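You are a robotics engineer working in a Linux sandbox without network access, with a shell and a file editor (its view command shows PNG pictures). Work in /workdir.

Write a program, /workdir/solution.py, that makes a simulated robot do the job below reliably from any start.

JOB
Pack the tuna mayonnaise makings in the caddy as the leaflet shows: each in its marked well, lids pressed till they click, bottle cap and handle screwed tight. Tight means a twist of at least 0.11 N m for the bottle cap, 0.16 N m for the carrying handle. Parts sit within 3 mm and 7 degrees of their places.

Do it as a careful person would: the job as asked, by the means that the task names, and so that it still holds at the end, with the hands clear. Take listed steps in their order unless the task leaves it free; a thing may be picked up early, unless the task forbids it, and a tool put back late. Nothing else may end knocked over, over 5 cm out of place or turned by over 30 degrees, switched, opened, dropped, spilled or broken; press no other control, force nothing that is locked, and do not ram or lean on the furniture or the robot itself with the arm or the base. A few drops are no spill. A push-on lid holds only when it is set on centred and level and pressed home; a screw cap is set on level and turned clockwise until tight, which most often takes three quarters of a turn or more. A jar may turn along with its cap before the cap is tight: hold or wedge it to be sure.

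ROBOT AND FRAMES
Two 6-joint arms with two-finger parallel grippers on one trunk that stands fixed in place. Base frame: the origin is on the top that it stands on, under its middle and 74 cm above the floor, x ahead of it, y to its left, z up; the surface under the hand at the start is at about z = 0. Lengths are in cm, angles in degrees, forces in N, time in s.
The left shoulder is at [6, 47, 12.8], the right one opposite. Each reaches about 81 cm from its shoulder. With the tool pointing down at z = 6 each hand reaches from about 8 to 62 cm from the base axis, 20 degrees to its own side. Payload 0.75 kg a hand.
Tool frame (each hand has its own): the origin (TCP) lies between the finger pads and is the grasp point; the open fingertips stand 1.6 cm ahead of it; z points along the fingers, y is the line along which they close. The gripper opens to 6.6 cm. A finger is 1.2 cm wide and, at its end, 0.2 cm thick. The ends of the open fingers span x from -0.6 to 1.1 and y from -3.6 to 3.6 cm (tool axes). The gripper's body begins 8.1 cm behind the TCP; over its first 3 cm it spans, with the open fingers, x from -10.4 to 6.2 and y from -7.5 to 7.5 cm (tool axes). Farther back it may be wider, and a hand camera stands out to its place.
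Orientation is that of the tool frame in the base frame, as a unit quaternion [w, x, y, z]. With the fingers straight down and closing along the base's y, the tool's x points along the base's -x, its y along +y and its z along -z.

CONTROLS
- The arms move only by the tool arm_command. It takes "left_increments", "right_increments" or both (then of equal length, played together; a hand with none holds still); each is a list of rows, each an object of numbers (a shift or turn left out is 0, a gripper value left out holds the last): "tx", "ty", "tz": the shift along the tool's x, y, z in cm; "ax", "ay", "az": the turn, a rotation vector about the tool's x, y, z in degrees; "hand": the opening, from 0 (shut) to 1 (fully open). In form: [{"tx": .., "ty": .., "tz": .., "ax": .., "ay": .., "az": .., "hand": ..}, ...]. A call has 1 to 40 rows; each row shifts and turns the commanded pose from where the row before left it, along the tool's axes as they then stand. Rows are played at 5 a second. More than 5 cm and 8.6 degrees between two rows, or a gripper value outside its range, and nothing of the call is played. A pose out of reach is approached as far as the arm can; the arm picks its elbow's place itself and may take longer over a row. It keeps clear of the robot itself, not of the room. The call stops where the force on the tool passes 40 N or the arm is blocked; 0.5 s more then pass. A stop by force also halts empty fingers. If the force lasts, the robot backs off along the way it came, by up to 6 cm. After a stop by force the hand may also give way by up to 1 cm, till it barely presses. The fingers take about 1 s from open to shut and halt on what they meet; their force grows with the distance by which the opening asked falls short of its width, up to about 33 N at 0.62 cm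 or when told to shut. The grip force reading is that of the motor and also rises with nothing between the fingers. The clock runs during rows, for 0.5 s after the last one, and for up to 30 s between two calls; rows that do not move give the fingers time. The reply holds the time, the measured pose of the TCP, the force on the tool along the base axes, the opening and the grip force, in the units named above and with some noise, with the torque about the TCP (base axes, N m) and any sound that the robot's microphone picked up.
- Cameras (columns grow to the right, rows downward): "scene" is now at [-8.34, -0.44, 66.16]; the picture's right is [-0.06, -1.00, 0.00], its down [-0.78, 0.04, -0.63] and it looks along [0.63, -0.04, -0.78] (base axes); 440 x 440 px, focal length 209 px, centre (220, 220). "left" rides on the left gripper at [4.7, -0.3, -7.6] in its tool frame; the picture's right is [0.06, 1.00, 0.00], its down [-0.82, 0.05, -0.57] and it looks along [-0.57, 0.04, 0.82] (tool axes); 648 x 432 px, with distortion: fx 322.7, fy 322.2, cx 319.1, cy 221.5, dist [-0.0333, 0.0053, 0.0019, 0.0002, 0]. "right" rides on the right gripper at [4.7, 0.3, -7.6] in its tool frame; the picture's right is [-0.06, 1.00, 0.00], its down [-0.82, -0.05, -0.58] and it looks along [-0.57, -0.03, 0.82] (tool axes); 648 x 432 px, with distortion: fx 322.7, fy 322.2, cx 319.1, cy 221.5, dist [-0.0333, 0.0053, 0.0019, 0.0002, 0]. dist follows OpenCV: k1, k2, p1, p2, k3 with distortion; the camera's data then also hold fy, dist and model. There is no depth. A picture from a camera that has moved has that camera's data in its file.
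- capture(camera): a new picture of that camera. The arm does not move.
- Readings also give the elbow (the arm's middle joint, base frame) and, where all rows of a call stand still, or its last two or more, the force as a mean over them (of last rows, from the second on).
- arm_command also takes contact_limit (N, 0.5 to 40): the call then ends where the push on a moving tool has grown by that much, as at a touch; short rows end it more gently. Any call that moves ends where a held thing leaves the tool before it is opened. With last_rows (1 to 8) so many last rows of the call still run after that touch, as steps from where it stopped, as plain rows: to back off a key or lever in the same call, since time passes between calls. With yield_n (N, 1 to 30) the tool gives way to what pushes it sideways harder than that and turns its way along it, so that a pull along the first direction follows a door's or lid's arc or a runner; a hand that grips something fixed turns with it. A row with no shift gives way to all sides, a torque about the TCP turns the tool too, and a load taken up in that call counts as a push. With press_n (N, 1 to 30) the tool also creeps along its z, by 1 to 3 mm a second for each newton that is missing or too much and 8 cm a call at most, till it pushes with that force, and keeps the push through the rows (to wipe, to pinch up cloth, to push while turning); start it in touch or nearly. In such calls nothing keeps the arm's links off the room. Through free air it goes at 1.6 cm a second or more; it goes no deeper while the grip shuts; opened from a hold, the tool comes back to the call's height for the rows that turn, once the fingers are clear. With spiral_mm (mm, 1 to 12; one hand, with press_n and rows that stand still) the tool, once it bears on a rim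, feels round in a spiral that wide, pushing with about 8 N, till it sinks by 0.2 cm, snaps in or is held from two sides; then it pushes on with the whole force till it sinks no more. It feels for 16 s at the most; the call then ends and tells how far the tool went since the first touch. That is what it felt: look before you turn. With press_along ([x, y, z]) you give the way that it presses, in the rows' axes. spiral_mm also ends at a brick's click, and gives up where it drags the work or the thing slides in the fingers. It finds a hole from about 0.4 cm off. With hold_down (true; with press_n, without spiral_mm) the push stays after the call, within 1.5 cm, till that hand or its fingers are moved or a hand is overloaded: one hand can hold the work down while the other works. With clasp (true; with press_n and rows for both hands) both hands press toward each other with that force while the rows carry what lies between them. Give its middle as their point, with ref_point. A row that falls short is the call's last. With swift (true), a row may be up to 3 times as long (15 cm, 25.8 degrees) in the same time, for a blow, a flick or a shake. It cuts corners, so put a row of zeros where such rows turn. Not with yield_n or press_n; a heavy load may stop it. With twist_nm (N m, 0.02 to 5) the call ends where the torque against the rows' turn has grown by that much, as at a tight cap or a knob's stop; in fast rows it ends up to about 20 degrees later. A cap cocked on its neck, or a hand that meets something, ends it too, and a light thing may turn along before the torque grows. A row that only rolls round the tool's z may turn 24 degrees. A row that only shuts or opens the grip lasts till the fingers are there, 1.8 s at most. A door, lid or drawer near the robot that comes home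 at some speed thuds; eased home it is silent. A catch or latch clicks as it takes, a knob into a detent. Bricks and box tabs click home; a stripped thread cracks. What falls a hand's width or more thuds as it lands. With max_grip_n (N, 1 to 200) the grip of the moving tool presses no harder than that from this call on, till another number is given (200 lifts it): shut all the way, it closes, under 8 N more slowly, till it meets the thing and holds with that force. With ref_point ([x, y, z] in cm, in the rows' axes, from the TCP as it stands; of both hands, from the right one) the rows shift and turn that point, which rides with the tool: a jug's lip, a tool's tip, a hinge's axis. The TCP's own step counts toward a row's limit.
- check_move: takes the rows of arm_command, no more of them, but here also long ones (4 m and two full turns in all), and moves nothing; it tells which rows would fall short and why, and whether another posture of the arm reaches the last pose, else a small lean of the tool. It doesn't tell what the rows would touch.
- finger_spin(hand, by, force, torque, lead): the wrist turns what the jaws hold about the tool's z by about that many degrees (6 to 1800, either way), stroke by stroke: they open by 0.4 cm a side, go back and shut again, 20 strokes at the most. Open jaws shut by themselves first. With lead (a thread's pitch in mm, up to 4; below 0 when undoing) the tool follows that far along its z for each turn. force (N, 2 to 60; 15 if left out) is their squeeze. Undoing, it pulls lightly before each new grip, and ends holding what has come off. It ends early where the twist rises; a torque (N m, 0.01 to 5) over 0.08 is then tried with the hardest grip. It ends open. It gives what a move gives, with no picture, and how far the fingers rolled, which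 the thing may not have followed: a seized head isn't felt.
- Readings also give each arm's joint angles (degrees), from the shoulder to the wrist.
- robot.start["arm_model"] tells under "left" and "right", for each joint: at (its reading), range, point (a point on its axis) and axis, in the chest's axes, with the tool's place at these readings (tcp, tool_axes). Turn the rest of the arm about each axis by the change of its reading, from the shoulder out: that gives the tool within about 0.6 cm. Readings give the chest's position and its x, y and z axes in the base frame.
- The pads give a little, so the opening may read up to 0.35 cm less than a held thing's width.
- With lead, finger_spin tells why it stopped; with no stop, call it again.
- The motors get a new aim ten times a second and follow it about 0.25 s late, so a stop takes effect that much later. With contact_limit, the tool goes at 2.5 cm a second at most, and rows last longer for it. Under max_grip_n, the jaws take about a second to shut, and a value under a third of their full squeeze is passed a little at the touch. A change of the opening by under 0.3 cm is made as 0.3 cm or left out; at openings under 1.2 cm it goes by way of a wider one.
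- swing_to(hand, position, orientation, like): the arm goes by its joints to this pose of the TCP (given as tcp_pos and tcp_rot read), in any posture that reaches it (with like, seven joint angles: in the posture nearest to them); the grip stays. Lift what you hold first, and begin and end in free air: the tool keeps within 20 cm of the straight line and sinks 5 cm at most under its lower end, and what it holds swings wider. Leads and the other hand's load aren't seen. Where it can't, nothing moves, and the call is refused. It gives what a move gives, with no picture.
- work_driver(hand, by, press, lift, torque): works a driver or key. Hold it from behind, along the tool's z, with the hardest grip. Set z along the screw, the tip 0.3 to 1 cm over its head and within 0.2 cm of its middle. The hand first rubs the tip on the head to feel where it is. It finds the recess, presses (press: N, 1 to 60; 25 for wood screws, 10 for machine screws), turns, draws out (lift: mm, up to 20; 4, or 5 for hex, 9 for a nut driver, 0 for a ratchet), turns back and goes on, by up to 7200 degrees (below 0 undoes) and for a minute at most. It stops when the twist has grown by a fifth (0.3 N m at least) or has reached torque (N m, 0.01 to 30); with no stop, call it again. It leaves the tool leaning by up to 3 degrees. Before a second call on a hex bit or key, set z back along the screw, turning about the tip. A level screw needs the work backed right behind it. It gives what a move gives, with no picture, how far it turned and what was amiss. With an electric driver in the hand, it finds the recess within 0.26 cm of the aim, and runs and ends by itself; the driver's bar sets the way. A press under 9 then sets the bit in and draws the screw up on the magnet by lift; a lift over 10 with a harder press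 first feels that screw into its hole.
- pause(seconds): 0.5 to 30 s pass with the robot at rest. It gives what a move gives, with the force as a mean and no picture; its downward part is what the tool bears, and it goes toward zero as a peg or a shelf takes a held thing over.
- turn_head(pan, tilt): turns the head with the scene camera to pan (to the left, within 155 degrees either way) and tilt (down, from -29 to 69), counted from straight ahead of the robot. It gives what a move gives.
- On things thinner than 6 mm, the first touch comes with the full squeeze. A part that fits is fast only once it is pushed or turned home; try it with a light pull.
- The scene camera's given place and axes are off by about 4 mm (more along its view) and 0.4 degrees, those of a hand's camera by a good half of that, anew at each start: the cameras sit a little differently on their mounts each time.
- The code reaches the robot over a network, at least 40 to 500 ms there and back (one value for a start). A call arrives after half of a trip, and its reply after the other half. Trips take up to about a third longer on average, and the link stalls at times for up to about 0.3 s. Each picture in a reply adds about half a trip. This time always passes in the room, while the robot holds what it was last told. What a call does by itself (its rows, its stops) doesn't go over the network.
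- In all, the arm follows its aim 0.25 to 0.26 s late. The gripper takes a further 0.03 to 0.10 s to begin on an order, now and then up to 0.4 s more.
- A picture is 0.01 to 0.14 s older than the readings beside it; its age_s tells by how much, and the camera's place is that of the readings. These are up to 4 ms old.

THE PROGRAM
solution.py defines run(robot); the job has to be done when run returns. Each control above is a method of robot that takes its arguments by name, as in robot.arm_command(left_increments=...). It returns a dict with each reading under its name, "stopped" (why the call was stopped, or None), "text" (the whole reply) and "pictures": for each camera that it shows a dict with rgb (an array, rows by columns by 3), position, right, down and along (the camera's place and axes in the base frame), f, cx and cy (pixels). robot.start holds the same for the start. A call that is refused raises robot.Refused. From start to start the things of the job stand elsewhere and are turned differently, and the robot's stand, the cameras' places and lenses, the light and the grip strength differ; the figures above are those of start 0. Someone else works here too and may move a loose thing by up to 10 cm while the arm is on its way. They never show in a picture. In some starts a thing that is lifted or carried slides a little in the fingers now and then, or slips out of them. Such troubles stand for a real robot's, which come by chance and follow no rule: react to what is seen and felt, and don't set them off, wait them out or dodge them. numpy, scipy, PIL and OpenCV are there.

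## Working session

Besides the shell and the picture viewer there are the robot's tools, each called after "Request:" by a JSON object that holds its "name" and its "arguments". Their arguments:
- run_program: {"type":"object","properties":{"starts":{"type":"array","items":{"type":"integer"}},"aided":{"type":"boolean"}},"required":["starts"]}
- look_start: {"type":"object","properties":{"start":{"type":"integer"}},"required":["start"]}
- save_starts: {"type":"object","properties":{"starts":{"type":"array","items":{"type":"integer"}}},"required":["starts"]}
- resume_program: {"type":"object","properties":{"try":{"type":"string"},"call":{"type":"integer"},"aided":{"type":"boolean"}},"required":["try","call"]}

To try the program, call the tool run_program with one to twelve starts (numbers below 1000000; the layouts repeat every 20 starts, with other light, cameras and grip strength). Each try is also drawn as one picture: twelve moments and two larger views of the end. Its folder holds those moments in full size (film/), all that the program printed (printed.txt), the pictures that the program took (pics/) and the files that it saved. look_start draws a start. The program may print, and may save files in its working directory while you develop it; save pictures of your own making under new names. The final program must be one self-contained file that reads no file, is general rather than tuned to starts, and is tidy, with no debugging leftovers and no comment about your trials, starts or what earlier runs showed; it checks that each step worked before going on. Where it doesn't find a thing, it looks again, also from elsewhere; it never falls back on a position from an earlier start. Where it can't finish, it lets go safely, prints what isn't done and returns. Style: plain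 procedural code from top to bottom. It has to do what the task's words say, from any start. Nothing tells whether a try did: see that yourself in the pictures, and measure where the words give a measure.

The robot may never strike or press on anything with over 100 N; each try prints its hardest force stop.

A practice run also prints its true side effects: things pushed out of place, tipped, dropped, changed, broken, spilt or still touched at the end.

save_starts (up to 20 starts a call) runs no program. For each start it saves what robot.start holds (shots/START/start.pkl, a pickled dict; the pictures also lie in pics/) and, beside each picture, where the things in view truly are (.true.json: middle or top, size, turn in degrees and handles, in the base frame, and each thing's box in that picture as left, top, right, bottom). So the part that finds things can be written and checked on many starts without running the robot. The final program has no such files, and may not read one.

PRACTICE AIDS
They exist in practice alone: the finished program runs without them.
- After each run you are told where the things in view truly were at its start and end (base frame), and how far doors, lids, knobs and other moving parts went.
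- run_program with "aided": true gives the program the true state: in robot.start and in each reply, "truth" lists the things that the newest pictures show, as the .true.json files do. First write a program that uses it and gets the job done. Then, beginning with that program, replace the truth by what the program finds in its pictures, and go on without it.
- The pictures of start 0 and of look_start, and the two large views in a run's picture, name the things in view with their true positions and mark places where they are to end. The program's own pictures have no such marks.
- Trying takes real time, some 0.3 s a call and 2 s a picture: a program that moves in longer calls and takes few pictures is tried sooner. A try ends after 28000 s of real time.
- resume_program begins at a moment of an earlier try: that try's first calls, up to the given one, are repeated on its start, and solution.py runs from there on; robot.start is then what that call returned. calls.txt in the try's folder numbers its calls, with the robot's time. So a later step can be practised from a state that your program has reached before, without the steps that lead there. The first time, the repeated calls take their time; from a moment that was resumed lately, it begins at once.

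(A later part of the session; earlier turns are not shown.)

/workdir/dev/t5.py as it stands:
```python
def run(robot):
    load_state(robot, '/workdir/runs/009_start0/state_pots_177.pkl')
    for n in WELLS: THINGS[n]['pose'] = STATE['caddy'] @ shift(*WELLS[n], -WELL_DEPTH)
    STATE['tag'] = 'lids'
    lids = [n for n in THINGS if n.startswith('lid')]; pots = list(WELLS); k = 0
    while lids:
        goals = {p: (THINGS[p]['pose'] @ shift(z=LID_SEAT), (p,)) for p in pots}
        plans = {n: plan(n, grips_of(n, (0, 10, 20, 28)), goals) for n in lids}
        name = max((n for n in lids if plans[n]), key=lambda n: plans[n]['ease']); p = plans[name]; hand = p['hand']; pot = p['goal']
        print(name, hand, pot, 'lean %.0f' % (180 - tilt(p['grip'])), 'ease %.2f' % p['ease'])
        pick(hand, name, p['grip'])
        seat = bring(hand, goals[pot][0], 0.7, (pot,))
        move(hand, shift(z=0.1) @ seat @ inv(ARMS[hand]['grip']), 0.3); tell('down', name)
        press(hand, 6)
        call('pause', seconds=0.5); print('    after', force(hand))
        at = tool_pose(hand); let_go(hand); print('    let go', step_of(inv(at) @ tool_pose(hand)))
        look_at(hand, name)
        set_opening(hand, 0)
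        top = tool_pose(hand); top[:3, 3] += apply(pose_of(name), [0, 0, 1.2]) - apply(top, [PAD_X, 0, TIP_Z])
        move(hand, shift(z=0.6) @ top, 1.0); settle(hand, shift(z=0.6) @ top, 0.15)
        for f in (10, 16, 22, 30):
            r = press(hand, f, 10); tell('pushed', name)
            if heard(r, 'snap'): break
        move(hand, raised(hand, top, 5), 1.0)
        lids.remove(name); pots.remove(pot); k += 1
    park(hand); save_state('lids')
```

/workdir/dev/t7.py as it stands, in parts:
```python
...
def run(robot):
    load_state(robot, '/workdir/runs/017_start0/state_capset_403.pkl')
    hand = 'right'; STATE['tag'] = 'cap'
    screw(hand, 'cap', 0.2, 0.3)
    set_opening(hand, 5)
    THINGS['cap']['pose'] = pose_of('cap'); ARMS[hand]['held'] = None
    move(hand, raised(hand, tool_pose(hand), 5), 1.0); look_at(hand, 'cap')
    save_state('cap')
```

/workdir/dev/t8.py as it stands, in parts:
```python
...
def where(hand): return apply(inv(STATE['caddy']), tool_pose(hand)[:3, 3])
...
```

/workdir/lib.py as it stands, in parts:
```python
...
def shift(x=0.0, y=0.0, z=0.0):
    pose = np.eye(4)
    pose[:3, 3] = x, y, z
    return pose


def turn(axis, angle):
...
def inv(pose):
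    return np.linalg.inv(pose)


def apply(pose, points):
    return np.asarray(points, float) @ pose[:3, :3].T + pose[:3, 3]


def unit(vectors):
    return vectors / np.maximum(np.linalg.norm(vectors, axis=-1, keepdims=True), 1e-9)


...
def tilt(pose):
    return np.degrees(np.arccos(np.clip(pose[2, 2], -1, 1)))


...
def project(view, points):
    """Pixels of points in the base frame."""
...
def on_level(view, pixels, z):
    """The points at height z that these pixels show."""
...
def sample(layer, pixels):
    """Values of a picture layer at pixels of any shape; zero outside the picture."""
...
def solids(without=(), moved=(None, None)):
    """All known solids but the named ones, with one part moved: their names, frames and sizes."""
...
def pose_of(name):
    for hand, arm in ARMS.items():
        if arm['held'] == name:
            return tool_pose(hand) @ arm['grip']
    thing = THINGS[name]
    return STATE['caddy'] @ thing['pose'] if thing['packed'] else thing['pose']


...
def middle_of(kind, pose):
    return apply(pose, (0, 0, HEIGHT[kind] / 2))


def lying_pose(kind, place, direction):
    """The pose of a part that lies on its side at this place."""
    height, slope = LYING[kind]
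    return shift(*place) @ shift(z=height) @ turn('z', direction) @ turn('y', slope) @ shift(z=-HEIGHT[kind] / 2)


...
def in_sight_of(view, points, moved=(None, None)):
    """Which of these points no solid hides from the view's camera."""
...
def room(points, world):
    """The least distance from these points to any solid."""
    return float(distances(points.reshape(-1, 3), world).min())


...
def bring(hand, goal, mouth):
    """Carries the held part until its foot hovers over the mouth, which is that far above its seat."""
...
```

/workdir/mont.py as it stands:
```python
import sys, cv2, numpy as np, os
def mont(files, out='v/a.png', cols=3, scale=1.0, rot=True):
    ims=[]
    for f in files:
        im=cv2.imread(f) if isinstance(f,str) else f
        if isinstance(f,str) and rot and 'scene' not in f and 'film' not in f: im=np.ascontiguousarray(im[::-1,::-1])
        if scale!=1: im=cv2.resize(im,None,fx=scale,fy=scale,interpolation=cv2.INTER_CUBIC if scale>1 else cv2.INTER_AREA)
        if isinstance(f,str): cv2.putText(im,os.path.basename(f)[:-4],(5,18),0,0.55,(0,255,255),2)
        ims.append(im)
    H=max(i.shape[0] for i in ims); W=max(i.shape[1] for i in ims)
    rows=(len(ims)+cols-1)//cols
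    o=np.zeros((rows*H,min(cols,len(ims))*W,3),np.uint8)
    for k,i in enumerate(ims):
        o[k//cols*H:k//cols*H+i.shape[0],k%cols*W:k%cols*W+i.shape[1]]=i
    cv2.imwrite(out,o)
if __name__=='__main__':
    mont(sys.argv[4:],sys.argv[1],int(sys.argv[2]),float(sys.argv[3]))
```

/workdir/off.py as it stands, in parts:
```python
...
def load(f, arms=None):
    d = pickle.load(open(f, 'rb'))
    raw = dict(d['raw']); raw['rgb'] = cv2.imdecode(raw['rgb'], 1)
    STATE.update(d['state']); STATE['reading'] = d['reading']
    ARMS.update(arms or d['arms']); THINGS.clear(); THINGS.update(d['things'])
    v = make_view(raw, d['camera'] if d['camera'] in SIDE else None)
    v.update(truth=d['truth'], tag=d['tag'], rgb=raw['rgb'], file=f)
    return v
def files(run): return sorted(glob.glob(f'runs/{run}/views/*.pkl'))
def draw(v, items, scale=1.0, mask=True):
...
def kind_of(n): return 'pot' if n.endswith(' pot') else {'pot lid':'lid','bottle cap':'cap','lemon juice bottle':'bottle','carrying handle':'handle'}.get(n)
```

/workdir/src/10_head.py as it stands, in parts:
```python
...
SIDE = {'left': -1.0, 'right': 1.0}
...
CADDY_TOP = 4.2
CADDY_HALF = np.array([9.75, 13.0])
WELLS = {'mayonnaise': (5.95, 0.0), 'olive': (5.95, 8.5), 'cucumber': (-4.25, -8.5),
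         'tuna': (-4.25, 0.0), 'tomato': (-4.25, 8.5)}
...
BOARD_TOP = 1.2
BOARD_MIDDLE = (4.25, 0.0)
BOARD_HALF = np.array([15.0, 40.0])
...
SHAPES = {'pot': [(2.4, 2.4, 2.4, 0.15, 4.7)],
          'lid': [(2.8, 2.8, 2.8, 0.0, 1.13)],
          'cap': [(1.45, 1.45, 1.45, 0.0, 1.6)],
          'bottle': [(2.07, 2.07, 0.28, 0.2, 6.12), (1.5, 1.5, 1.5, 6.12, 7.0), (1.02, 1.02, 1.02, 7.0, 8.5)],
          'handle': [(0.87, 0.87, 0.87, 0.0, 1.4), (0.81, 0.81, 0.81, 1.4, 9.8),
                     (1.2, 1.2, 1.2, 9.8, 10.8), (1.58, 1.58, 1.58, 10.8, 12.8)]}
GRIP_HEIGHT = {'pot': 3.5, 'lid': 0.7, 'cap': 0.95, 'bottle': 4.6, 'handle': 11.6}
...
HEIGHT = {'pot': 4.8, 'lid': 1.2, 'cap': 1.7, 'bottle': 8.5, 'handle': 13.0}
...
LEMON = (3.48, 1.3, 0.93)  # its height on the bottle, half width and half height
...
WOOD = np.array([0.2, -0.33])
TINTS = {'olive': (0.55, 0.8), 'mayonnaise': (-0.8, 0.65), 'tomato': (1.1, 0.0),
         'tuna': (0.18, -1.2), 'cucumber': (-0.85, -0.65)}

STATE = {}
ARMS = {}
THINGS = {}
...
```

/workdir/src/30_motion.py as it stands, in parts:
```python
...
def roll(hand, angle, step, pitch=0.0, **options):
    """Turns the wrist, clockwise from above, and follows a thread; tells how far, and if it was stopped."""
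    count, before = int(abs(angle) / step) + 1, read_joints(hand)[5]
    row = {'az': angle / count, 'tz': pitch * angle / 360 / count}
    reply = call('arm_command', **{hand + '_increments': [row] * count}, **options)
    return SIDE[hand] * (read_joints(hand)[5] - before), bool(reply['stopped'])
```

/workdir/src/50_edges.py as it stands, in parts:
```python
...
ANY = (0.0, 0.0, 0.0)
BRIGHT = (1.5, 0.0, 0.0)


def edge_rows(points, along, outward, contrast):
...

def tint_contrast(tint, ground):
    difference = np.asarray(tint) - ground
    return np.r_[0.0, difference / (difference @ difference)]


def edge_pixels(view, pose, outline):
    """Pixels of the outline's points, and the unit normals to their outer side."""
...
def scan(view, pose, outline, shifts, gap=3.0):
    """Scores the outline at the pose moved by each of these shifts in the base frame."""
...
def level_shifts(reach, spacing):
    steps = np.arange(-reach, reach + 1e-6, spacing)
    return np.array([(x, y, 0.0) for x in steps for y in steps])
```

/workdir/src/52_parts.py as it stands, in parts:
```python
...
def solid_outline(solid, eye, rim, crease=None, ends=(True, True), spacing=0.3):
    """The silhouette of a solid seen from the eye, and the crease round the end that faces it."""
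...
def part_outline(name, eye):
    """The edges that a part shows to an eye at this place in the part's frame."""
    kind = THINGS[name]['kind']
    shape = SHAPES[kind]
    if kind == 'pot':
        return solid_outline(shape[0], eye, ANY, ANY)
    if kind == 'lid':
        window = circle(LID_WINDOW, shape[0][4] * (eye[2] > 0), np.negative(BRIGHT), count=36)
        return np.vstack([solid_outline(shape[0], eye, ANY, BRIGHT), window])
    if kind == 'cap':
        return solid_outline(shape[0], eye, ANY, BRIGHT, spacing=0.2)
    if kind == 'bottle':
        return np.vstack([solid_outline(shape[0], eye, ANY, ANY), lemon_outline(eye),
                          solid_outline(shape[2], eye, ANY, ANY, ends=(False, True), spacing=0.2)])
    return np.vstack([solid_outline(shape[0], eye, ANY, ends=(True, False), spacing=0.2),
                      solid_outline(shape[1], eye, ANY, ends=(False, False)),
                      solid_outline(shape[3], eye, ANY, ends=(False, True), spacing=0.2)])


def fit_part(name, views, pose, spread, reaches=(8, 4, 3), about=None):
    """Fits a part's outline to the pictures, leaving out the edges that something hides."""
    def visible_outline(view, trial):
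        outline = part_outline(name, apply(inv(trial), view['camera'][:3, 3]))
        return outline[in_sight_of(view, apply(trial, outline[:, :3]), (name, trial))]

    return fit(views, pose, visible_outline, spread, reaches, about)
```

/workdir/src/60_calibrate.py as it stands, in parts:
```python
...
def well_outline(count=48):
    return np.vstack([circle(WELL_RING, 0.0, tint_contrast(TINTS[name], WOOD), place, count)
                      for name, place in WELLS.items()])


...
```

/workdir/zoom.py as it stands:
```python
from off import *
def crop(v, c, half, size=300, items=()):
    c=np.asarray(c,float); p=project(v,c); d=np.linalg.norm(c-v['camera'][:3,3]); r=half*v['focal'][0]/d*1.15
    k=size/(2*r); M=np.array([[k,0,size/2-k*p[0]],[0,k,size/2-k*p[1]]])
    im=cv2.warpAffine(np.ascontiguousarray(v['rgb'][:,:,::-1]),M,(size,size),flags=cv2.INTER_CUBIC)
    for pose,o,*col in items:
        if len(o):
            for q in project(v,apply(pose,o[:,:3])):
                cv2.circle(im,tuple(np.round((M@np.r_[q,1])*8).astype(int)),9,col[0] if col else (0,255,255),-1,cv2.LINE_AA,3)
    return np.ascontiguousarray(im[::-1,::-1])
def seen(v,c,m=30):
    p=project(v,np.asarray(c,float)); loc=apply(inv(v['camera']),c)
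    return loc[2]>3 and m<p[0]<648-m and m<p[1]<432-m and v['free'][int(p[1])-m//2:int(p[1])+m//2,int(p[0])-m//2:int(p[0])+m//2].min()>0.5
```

```bash
cd /workdir
cat dev/t2.py | head -30; python3 - <<'EOF'
from off import *
ims=[]
F=files('008_start3'); last=pickle.load(open(F[-1],'rb'))
for f in F:
    d=pickle.load(open(f,'rb'))
    if d['tag']=='survey':
        v=load(f,last['arms']); ims.append(draw(v,[],0.62,False)); print(f[-8:],v['hand'],v['camera'][:3,3],v['camera'][:3,2])
mont(ims,'v/a.png',4)
EOF
```

```text
def run(robot):
    begin(robot)
    for h in SIDE: park(h)
    STATE['caddy'] = locate_caddy()
    STATE['tag'] = 'cal'
    calibrate()
    print('caddy', step_of(STATE['caddy']), STATE['calls'])
    for h in SIDE:
        s = SIDE[h]
        STATE['tag'] = 'survey'
        for x, y, yaw in ((-8, 30, 0), (4, 32, 0), (15, 33, 0), (26, 28, 0), (20, 12, 20), (8, 16, 0), (-14, 12, 0)):
            p = within_reach(h, viewpoint(apply(STATE['caddy'], [x, -s * y, -3]), 31, s * yaw, 5))
            if travel(h, p): photograph(h)
        STATE['tag'] = 'close'
        for t in robot.start['truth']:
            c = np.array(t['centre'])
            if t['name'] in ('wooden caddy', 'makings board', 'caddy leaflet') or 'shirt' in t['name'] or (c[1] + 3) * s > 0: continue
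            yaw = heading(c - ARMS[h]['shoulder'])
            for lean in (0, 10, 20, 30):
                p = viewpoint(c, 21, yaw, lean)
                if joint_room(h, p) > 5:
                    p[2, 3] = max(p[2, 3], 17 if any('handle' in u['name'] and u['tilt'] == 0 for u in robot.start['truth']) else 13)
                    p = within_reach(h, p)
                    travel(h, p); photograph(h); break
        move(h, within_reach(h, shift(z=8) @ tool_pose(h)))
        park(h)
0039.pkl left [11.26 27.42 29.12] [ 0.66  0.04 -0.75]
0041.pkl left [23.   29.47 28.72] [ 0.64  0.04 -0.77]
0043.pkl left [34.5  30.5  29.45] [ 0.63  0.03 -0.77]
0045.pkl left [45.47 25.83 28.87] [ 0.64  0.03 -0.77]
0047.pkl left [40.54 13.85 28.62] [ 0.62 -0.17 -0.77]
0049.pkl left [27.64 13.41 28.54] [ 0.65  0.04 -0.76]
0051.pkl left [ 5.14  9.48 28.94] [ 0.66  0.04 -0.75]
0067.pkl right [ 14.45 -34.77  29.32] [ 0.6  -0.11 -0.79]
0069.pkl right [ 23.51 -34.05  28.73] [ 0.63 -0.04 -0.77]
0071.pkl right [ 35.06 -35.01  29.42] [ 0.64 -0.03 -0.76]
0073.pkl right [ 46.29 -30.03  29.09] [ 0.64 -0.03 -0.76]
0075.pkl right [ 40.73 -18.02  28.59] [ 0.61  0.18 -0.77]
0077.pkl right [ 27.74 -17.88  28.65] [ 0.65 -0.04 -0.76]
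0079.pkl right [  5.16 -14.86  28.97] [ 0.66 -0.04 -0.75]
```

View /workdir/v/a.png

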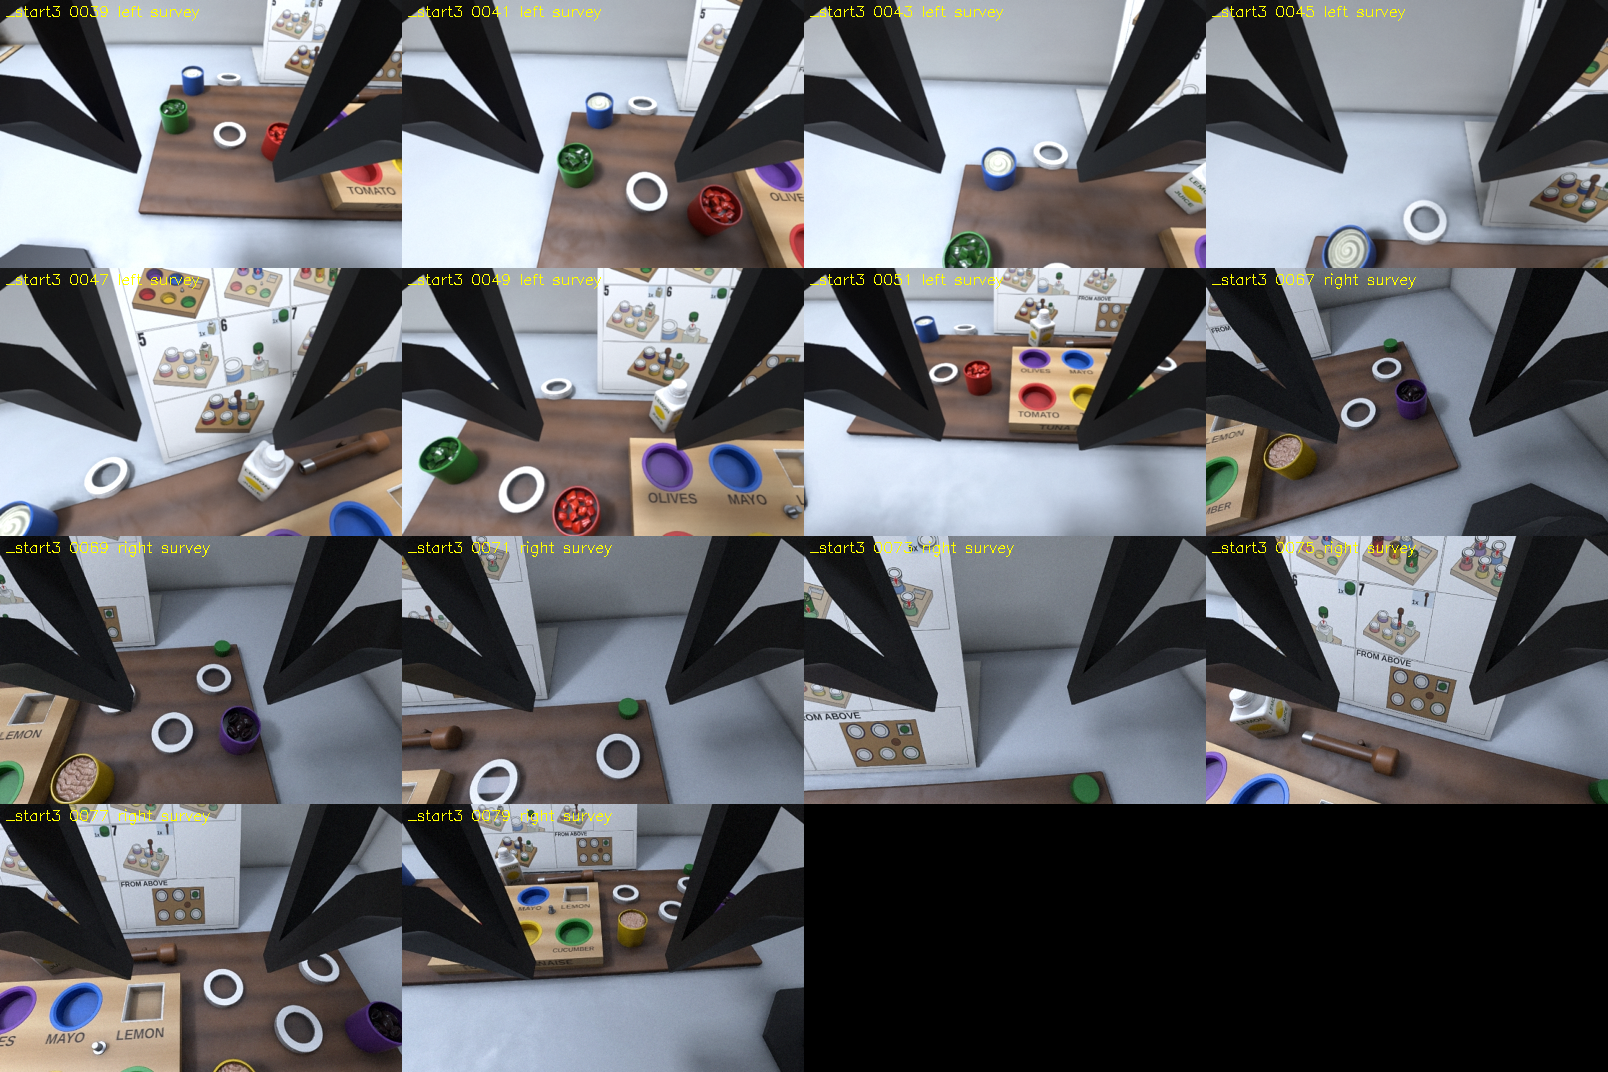

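```bash
cd /workdir && python3 - <<'EOF'
s=open('src/10_head.py').read()
a=s.index("TINTS = {"); b=s.index("STATE = {}")
s=s[:a]+'''WELL_TINTS = {'olive': (0.55, 0.8), 'mayonnaise': (-0.8, 0.65), 'tomato': (1.1, 0.0),
              'tuna': (0.18, -1.2), 'cucumber': (-0.85, -0.65)}
TINTS = {'olive': (0.5, 0.7), 'mayonnaise': (-0.45, 0.6), 'tomato': (1.15, -0.15), 'tuna': (0.23, -1.6),
         'cucumber': (-0.55, -0.7), 'cap': (-0.55, -0.48), 'bottle': (0.1, -1.1)}
# What gives a part away from afar: its height, a blur, and two radii between which the colour steps.
MARKS = {'pot': (2.4, 1.2, 0.0, 5.5), 'cap': (1.0, 0.5, 0.0, 2.8), 'bottle': (3.5, 0.3, 0.0, 2.0),
         'lid': (1.2, 0.2, 2.35, 1.1), 'handle': (1.6, 0.4, 0.5, 2.6)}

'''+s[b:]
open('src/10_head.py','w').write(s)
s=open('src/60_calibrate.py').read()
s=s.replace("tint_contrast(TINTS[name], WOOD)","tint_contrast(WELL_TINTS[name], WOOD)")
open('src/60_calibrate.py','w').write(s)
s=open('src/50_edges.py').read()
s=s.replace("BRIGHT = (1.5, 0.0, 0.0)\n","BRIGHT = (1.5, 0.0, 0.0)\nRUDDY = (0.0, 2.0, -2.0)\n").replace("def tint_contrast(tint, ground):","def tint_contrast(tint, ground=0.0):")
open('src/50_edges.py','w').write(s)
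s=open('src/52_parts.py').read()
s=s.replace("return solid_outline(shape[0], eye, ANY, ANY)\n","return solid_outline(shape[0], eye, tint_contrast(TINTS[name]))\n")
s=s.replace("return solid_outline(shape[0], eye, ANY, BRIGHT, spacing=0.2)","return solid_outline(shape[0], eye, tint_contrast(TINTS[name]), BRIGHT, spacing=0.2)")
s=s.replace("""                      solid_outline(shape[1], eye, ANY, ends=(False, False)),
                      solid_outline(shape[3], eye, ANY, ends""","""                      solid_outline(shape[1], eye, RUDDY, ends=(False, False)),
                      solid_outline(shape[3], eye, RUDDY, ends""")
open('src/52_parts.py','w').write(s)
EOF
cat > src/65_seek.py <<'EOF'
# ---------------------------------------------------------------- finding the parts

def paint(colour, tint):
    """How much these colour features look like the tint, from 0 to 1."""
    size = np.linalg.norm(tint)
    along = (colour[..., 1] * tint[0] + colour[..., 2] * tint[1]) / size
    across = (colour[..., 2] * tint[0] - colour[..., 1] * tint[1]) / size
    return np.clip(along / size / 0.3 - 1, 0, 1) * np.exp(-0.5 * (across / (0.06 + 0.25 * np.abs(along))) ** 2)


def spots(view, name):
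    """Where the picture may show the part's mark: pixels with their strengths, the strongest first."""
    kind, cell = THINGS[name]['kind'], 0.3
    height, blur, inner, outer = MARKS[kind]
    if name in TINTS:
        layer = paint(view['colour'], TINTS[name])
    else:
        layer = view['colour'] @ (BRIGHT if kind == 'lid' else RUDDY)
    x, y = np.mgrid[-6:72:cell, -62:62:cell]
    grid = np.dstack([x, y, 0 * x + BOARD_TOP + height])
    pixels = project(view, grid)
    weight, total = (cv2.GaussianBlur(sample(np.float32(values * view['free']), pixels), (0, 0), blur / cell)
                     for values in (1, layer))
    near = np.linalg.norm(grid - view['camera'][:3, 3], axis=2) < 50
    mean = np.where((weight > 0.6) & near, total / np.maximum(weight, 0.6), np.nan)
    ways = [turn('z', angle)[:2, 0] / cell for angle in range(0, 360, 45)]
    steps = [np.roll(mean, np.round(inner * way).astype(int), (0, 1))
             - np.roll(mean, np.round(outer * way).astype(int), (0, 1)) for way in ways]
    strength = np.sort(np.nan_to_num(steps), axis=0)[2:5].mean(0)
    peaks = (strength == ndimage.maximum_filter(strength, 9)) & (strength > 0.12)
    return sorted(zip(strength[peaks], pixels[peaks]), key=lambda spot: -spot[0])


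def resting_poses(kind):
    """The ways in which a part may rest at the origin, each with the place of its mark on it."""
    if kind == 'bottle':
        lemon = (-SHAPES[kind][0][0], 0, LEMON[0])
        return [(pose, lemon) for yaw in range(0, 360, 15) for pose in (turn('z', yaw), lying_pose(kind, (0, 0, 0), yaw))]
    mark = (0, 0, GRIP_HEIGHT[kind] if kind == 'handle' else MARKS[kind][0])
    directions = {'handle': range(0, 360, 8), 'pot': range(0, 180, 20)}.get(kind, ())
    return [(np.eye(4), mark)] + [(lying_pose(kind, (0, 0, 0), direction), mark) for direction in directions]


def ground_heights(point, margin):
    """The heights of the surfaces that lie under this point or within the margin of it."""
    on_caddy = (np.abs(apply(inv(STATE['caddy']), point)[:2]) - CADDY_HALF).max()
    on_board = (np.abs(apply(inv(STATE['table']), point)[:2] - BOARD_MIDDLE) - BOARD_HALF).max()
    surfaces = ((CADDY_TOP, on_caddy < margin), (BOARD_TOP, on_board < margin and on_caddy > -margin),
                (0.0, on_board > -margin))
    return [height for height, there in surfaces if there]


def guesses(view, name, pixel):
    """Poses that would put the part's mark at this pixel without running into anything known."""
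    kind, world, found = THINGS[name]['kind'], solids((name, 'table', 'board', 'wall', 'peg', 'stud', *SIDE)), []
    for pose, mark in resting_poses(kind):
        at = apply(pose, mark)
        for ground in (0.0, BOARD_TOP, CADDY_TOP):
            point = on_level(view, pixel, ground + at[2])[0]
            guess = shift(*(point - at)) @ pose
            sight = point + np.linspace(0, 0.6, 14)[:, None] * (view['camera'][:3, 3] - point)
            facing = kind != 'bottle' or unit(view['camera'][:3, 3] - point) @ pose[:3, 0] < -0.2
            if (facing and ground in ground_heights(middle_of(kind, guess), 1.0) and room(sight, world) > -0.2
                    and room(apply(guess, [(0, 0, 1), (0, 0, HEIGHT[kind])]), world) > 0):
                found.append(guess)
    return found


def judge(view, name, pose):
    """Fits the part near this pose and rates from 0 to 1 how well the picture bears it out."""
    kind = THINGS[name]['kind']
    if tilt(pose) > 45:
        spread = (0.6, 0.6, 0.3, 2, 2, 5)
    else:
        spread = (0.6, 0.6, 0.3, *[8 if kind == 'lid' else 0.7] * 2, 6 * (kind == 'bottle'))
    result = fit_part(name, [view], pose, spread, (9, 5, 3), shift(*middle_of(kind, pose)))
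    eye = apply(inv(result['pose']), view['camera'][:3, 3])
    result['rating'] = min(result['share'], 2.0 * result['agree'] / len(part_outline(name, eye)))
    if kind in ('pot', 'cap'):
        rim = part_outline(name, eye)
        pixels, normals = edge_pixels(view, result['pose'], rim)
        inside = pixels - 2 * normals
        free = sample(view['free'], inside) > 0.99
        result['paint'] = paint(sample(view['colour'], inside)[free], TINTS[name]).sum() / max(free.sum(), 1)
        result['rating'] *= min(1.0, result['paint'] / 0.5)
    return result


def best_match(view, name, poses, reach):
    """The best fit of the part within reach of any of these poses; None if there are none."""
    shifts, ranked = level_shifts(reach, 0.25), []
    for pose in poses:
        outline = part_outline(name, apply(inv(pose), view['camera'][:3, 3]))
        distance = np.linalg.norm(pose[:3, 3] - view['camera'][:3, 3])
        scores = scan(view, pose, outline[::2], shifts, gap=max(2.0, 70 / distance))
        ranked.append((scores.max(), shift(*shifts[scores.argmax()]) @ pose))
    ranked.sort(key=lambda entry: -entry[0])
    results = [judge(view, name, pose) for score, pose in ranked[:4] if score > max(0.08, 0.7 * ranked[0][0])]
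    return max(results, key=lambda result: result['rating'], default=None)
EOF
./build.sh
cat > ev1.py <<'EOF'
from zoom import *
from off import kind_of
import sys,time,collections
from multiprocessing import Pool
def names(t):
    k=kind_of(t['name']); return t['name'].split()[1] if k=='pot' else k
def one(a):
    f,lastf=a; last=pickle.load(open(lastf,'rb')); v=load(f,last['arms'])
    STATE['caddy']=last['state']['caddy']; STATE['table']=STATE['caddy']@shift(z=-CADDY_TOP)
    c=[t for t in v['truth'] if t['name']=='wooden caddy']; M=STATE['caddy']@inv(shift(31.75,-3,4.2))
    THINGS.clear()
    for n in list(WELLS)+['cap','bottle','lid','handle']: THINGS[n]={'kind':'pot' if n in WELLS else n,'pose':None,'packed':False}
    out=[]
    for n in THINGS:
        t0=time.time(); k=THINGS[n]['kind']
        T=[(apply(M,t['centre']),t) for t in v['truth'] if kind_of(t['name']) and names(t)==n]
        hit=set()
        for s,px in spots(v,n)[:8]:
            g=guesses(v,n,px); r=best_match(v,n,g,1.25)
            if r is None: continue
            m=middle_of(k,r['pose']); d=[np.linalg.norm(m-c) for c,t in T]
            i=int(np.argmin(d)) if d else -1; ok=bool(d) and d[i]<1.5 and abs(min(tilt(r['pose']),180-tilt(r['pose']))-min(T[i][1]['tilt'],180-T[i][1]['tilt']))<30
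            if ok: hit.add(i)
            out.append(dict(f=f,n=n,k=k,ok=ok,s=s,rating=r['rating'],share=r['share'],paint=r.get('paint',0),err=d[i] if d else 99,pose=r['pose'],dist=np.linalg.norm(m-v['camera'][:3,3])))
        for i,(c,t) in enumerate(T):
            if i not in hit and seen(v,c,40) and np.linalg.norm(c-v['camera'][:3,3])<45: out.append(dict(f=f,n=n,k=k,ok=None,c=c))
        out.append(dict(k=k,time=time.time()-t0))
    return out
if __name__=='__main__':
    jobs=[]
    for run in ('008_start0','008_start3','008_start4','008_start12','008_start15'):
        F=files(run)
        jobs+=[(f,F[-1]) for f in F if pickle.load(open(f,'rb'))['tag']=='survey']
    R=sum(Pool(8).map(one,jobs),[]); pickle.dump(R,open('ev1.pkl','wb'))
    for k in SHAPES:
        A=[r for r in R if r['k']==k and 'ok' in r]
        t=np.array([r['rating'] for r in A if r['ok']]); fl=np.array([r['rating'] for r in A if r['ok'] is False]+[0])
        print(k,'time/view %.2f'%(sum(r.get('time',0) for r in R if r['k']==k)/len(jobs)),'true',len(t),np.percentile(t,[0,10,25,50,90]),'err',np.percentile([r['err'] for r in A if r['ok']],[50,90]),'false',len(fl),np.sort(fl)[::-1][:8],'missed',sum(r['ok'] is None for r in A))
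EOF
nproc; time OMP_NUM_THREADS=1 python3 ev1.py
```

```text
2
pot time/view 1.68 true 80 [0.27 0.56 0.74 0.81 0.91] err [0.35 0.55] false 1 [0] missed 11
lid time/view 0.66 true 92 [0.47 0.74 0.83 0.87 0.93] err [0.19 0.44] false 1 [0] missed 4
cap time/view 0.21 true 21 [0.42 0.69 0.83 0.89 0.94] err [0.19 0.43] false 1 [0] missed 0
bottle time/view 2.18 true 30 [0.36 0.63 0.68 0.74 0.8 ] err [0.3  0.43] false 1 [0] missed 0
handle time/view 5.59 true 6 [0.52 0.56 0.6  0.65 0.78] err [0.43 0.53] false 1 [0] missed 1
real	1m36.218s
user	3m4.805s
sys	0m2.559s
```

```bash
cd /workdir && sed -i 's/ok=bool(d) and d\[i\]<1.5 and abs(\(.*\))<30$/ok=bool(bool(d) and d[i]<1.5 and abs(\1)<30)/; s/Pool(8)/Pool(2)/' ev1.py && cat > ev2.py <<'EOF'
from zoom import *
R=pickle.load(open('ev1.pkl','rb')); ims=[]
for k in SHAPES:
    A=[r for r in R if r['k']==k and 'ok' in r]
    F=sorted([r for r in A if r['ok'] is not None and not r['ok']],key=lambda r:-r['rating'])
    print(k,len(F),[(round(r['rating'],2),round(r['err'],1)) for r in F[:8]], 'true strengths',np.percentile([r['s'] for r in A if r['ok']],[0,10,50]))
    T=sorted([r for r in A if r['ok']],key=lambda r:r['rating'])
    M=[r for r in A if r['ok'] is None]
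    for r in F[:3]+T[:2]+M[:3]+[None]*(3-len(M[:3])):
        if r is None: ims.append(np.zeros((190,190,3),np.uint8)); continue
        last=pickle.load(open(files(r['f'].split('/')[1])[-1],'rb')); v=load(r['f'],last['arms']); THINGS[r['n']]={'kind':k}
        if r['ok'] is None: im=crop(v,r['c'],6,190)
        else: im=crop(v,middle_of(k,r['pose']),7 if k in('handle','bottle') else 5,190,[(r['pose'],part_outline(r['n'],apply(inv(r['pose']),v['camera'][:3,3])))])
        cv2.putText(im,'%s %s %.2f'%(r['n'][:5],r['ok'],r.get('rating',0)),(2,12),0,0.45,(255,0,255),1); ims.append(im)
mont(ims,'v/a.png',8)
EOF
python3 ev2.py
```

```text
pot 188 [(np.float64(0.96), np.float64(0.2)), (0.74, np.float64(0.2)), (np.float64(0.62), np.float64(46.3)), (0.62, np.float64(30.1)), (0.62, np.float64(40.4)), (0.62, np.float64(33.2)), (np.float64(0.6), np.float64(30.0)), (0.59, np.float64(47.9))] true strengths [0.15 0.26 0.66]
lid 352 [(np.float64(0.71), np.float64(7.4)), (np.float64(0.63), np.float64(18.2)), (np.float64(0.62), np.float64(19.2)), (np.float64(0.62), np.float64(11.8)), (np.float64(0.61), np.float64(19.9)), (np.float64(0.6), np.float64(12.9)), (np.float64(0.6), np.float64(18.5)), (np.float64(0.6), np.float64(18.7))] true strengths [0.34 0.7  1.4 ]
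cap 86 [(0.58, np.float64(51.3)), (np.float64(0.51), np.float64(55.5)), (np.float64(0.5), np.float64(53.1)), (0.46, np.float64(15.2)), (0.43, np.float64(31.8)), (np.float64(0.42), np.float64(69.4)), (np.float64(0.42), np.float64(52.7)), (0.41, np.float64(18.7))] true strengths [0.33 0.53 0.96]
bottle 120 [(0.73, np.float64(1.5)), (np.float64(0.48), np.float64(57.1)), (np.float64(0.46), np.float64(54.7)), (np.float64(0.45), np.float64(76.2)), (np.float64(0.44), np.float64(31.7)), (np.float64(0.43), np.float64(31.8)), (np.float64(0.43), np.float64(51.8)), (np.float64(0.43), np.float64(76.2))] true strengths [0.16 0.41 0.76]
handle 534 [(np.float64(0.58), np.float64(1.6)), (np.float64(0.54), np.float64(21.7)), (np.float64(0.54), np.float64(36.0)), (np.float64(0.53), np.float64(39.8)), (np.float64(0.51), np.float64(7.9)), (0.5, np.float64(42.6)), (np.float64(0.5), np.float64(26.8)), (np.float64(0.49), np.float64(24.8))] true strengths [0.6  0.62 0.73]
```

View /workdir/v/a.png

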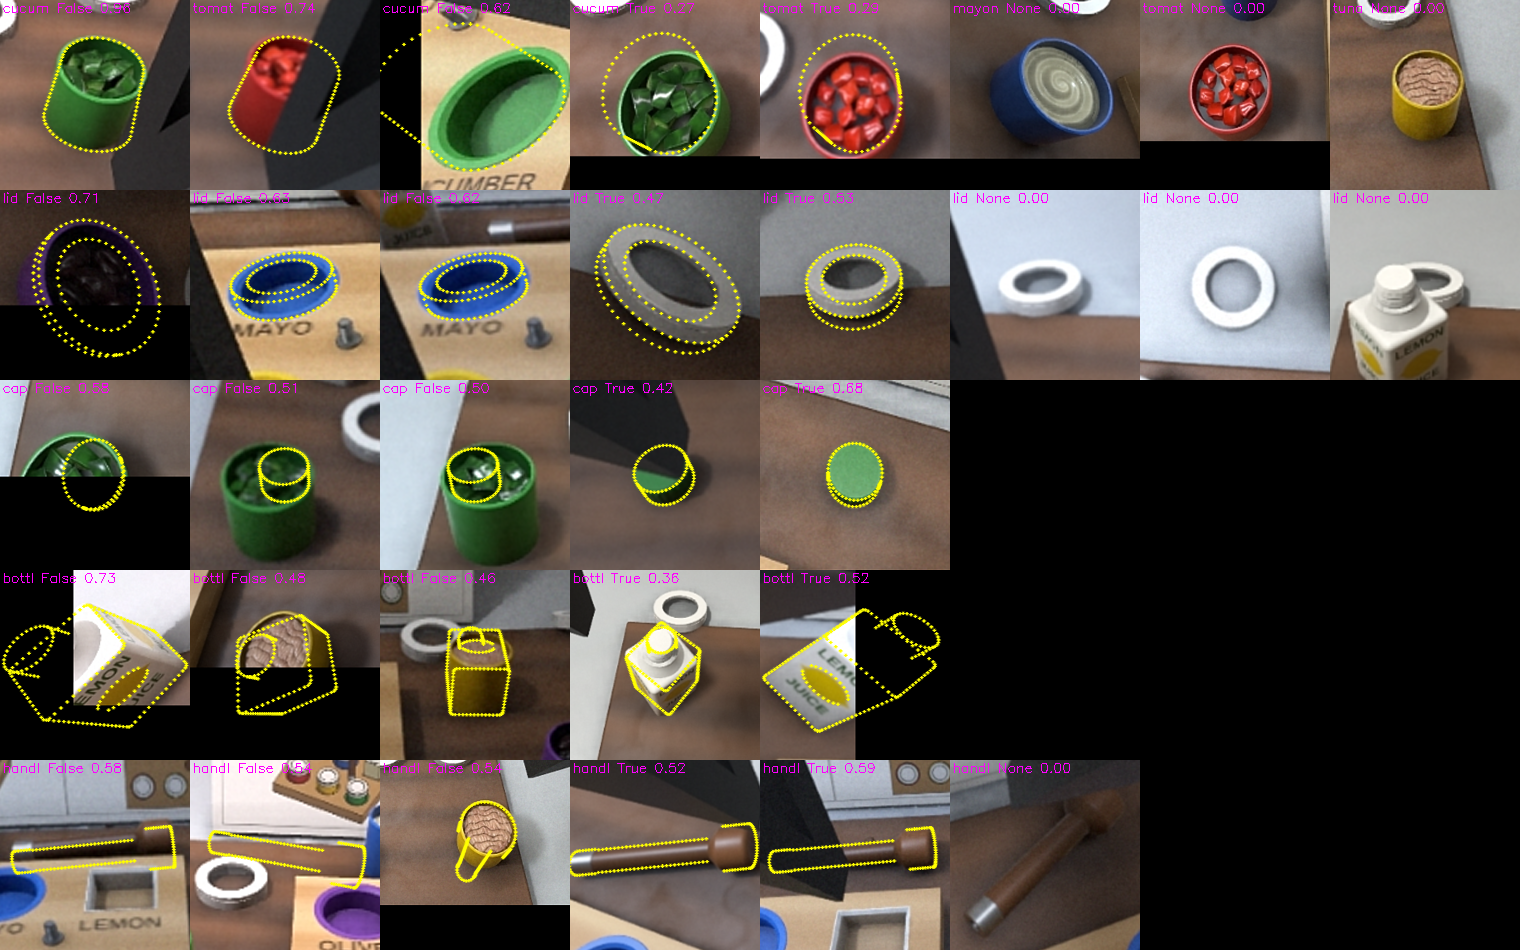

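```bash
cd /workdir && cat > ev3.py <<'EOF'
from zoom import *
ims=[]
def show(run,n,name,half,h=None,size=400):
    f=[x for x in files(run) if int(x[-8:-4])>=n][0]; v=load(f); STATE.setdefault('table',STATE['caddy']@shift(z=-4.2))
    for t in THINGS.values(): t.setdefault('packed',False)
    k=THINGS[name]['kind']; P=pose_of(name)
    r=fit_part(name,[v],P,(.4,.4,.4,2,2,2),(16,8,4,3)); P=r['pose']
    o=part_outline(name,apply(inv(P),v['camera'][:3,3])); o=o[in_sight_of(v,apply(P,o[:,:3]),(name,P))]
    im=crop(v,apply(P,[0,0,HEIGHT[k]/2 if h is None else h]),half,size,[(P,o)]); cv2.putText(im,'%s %d %.2f'%(f[-8:-4],r['agree'],r['share']),(2,12),0,.45,(255,0,255),1); ims.append(im)
show('020_start0',475,'handle',7); show('020_start0',479,'handle',3,2); show('020_start0',495,'handle',5,9); show('020_start0',511,'handle',5,9)
show('015_start0',355,'bottle',5); show('015_start0',370,'bottle',4.5); show('017_start0',385,'cap',2.5); show('017_start0',395,'cap',2.5)
F=[int(x[-8:-4]) for x in files('009_start0') if int(x[-8:-4])>38]
for n in F[:16]:
    v=load('runs/009_start0/views/%04d.pkl'%n)
    held=[a['held'] for a in ARMS.values() if a['held']]
    print(n,held)
EOF
python3 ev3.py 2>&1 | tr '\n' ' '; cat >> ev3.py <<'EOF'
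EOF
sed -i '/^F=\[int/,$d' ev3.py; cat >> ev3.py <<'EOF'
def near(run,n):
    f=[x for x in files(run) if int(x[-8:-4])>=n][0]; v=load(f)
    for t in THINGS.values(): t.setdefault('packed',False)
    return min(WELLS,key=lambda p:np.linalg.norm(pose_of(p)[:3,3]-v['tool'][:3,3]))
F=[int(x[-8:-4]) for x in files('009_start0') if int(x[-8:-4])>38]
for n in (F[0],F[1],F[4],F[9]): show('009_start0',n,near('009_start0',n),3.8)
mont(ims,'v/a.png',4)
EOF
python3 ev3.py
```

```text
40 [] 51 ['mayonnaise'] 53 ['mayonnaise'] 64 ['mayonnaise'] 67 [] 71 [] 82 ['olive'] 84 ['olive'] 100 ['olive'] 103 [] 107 [] 113 ['cucumber'] 115 ['cucumber'] 122 ['cucumber'] 125 [] 129 [] 
```

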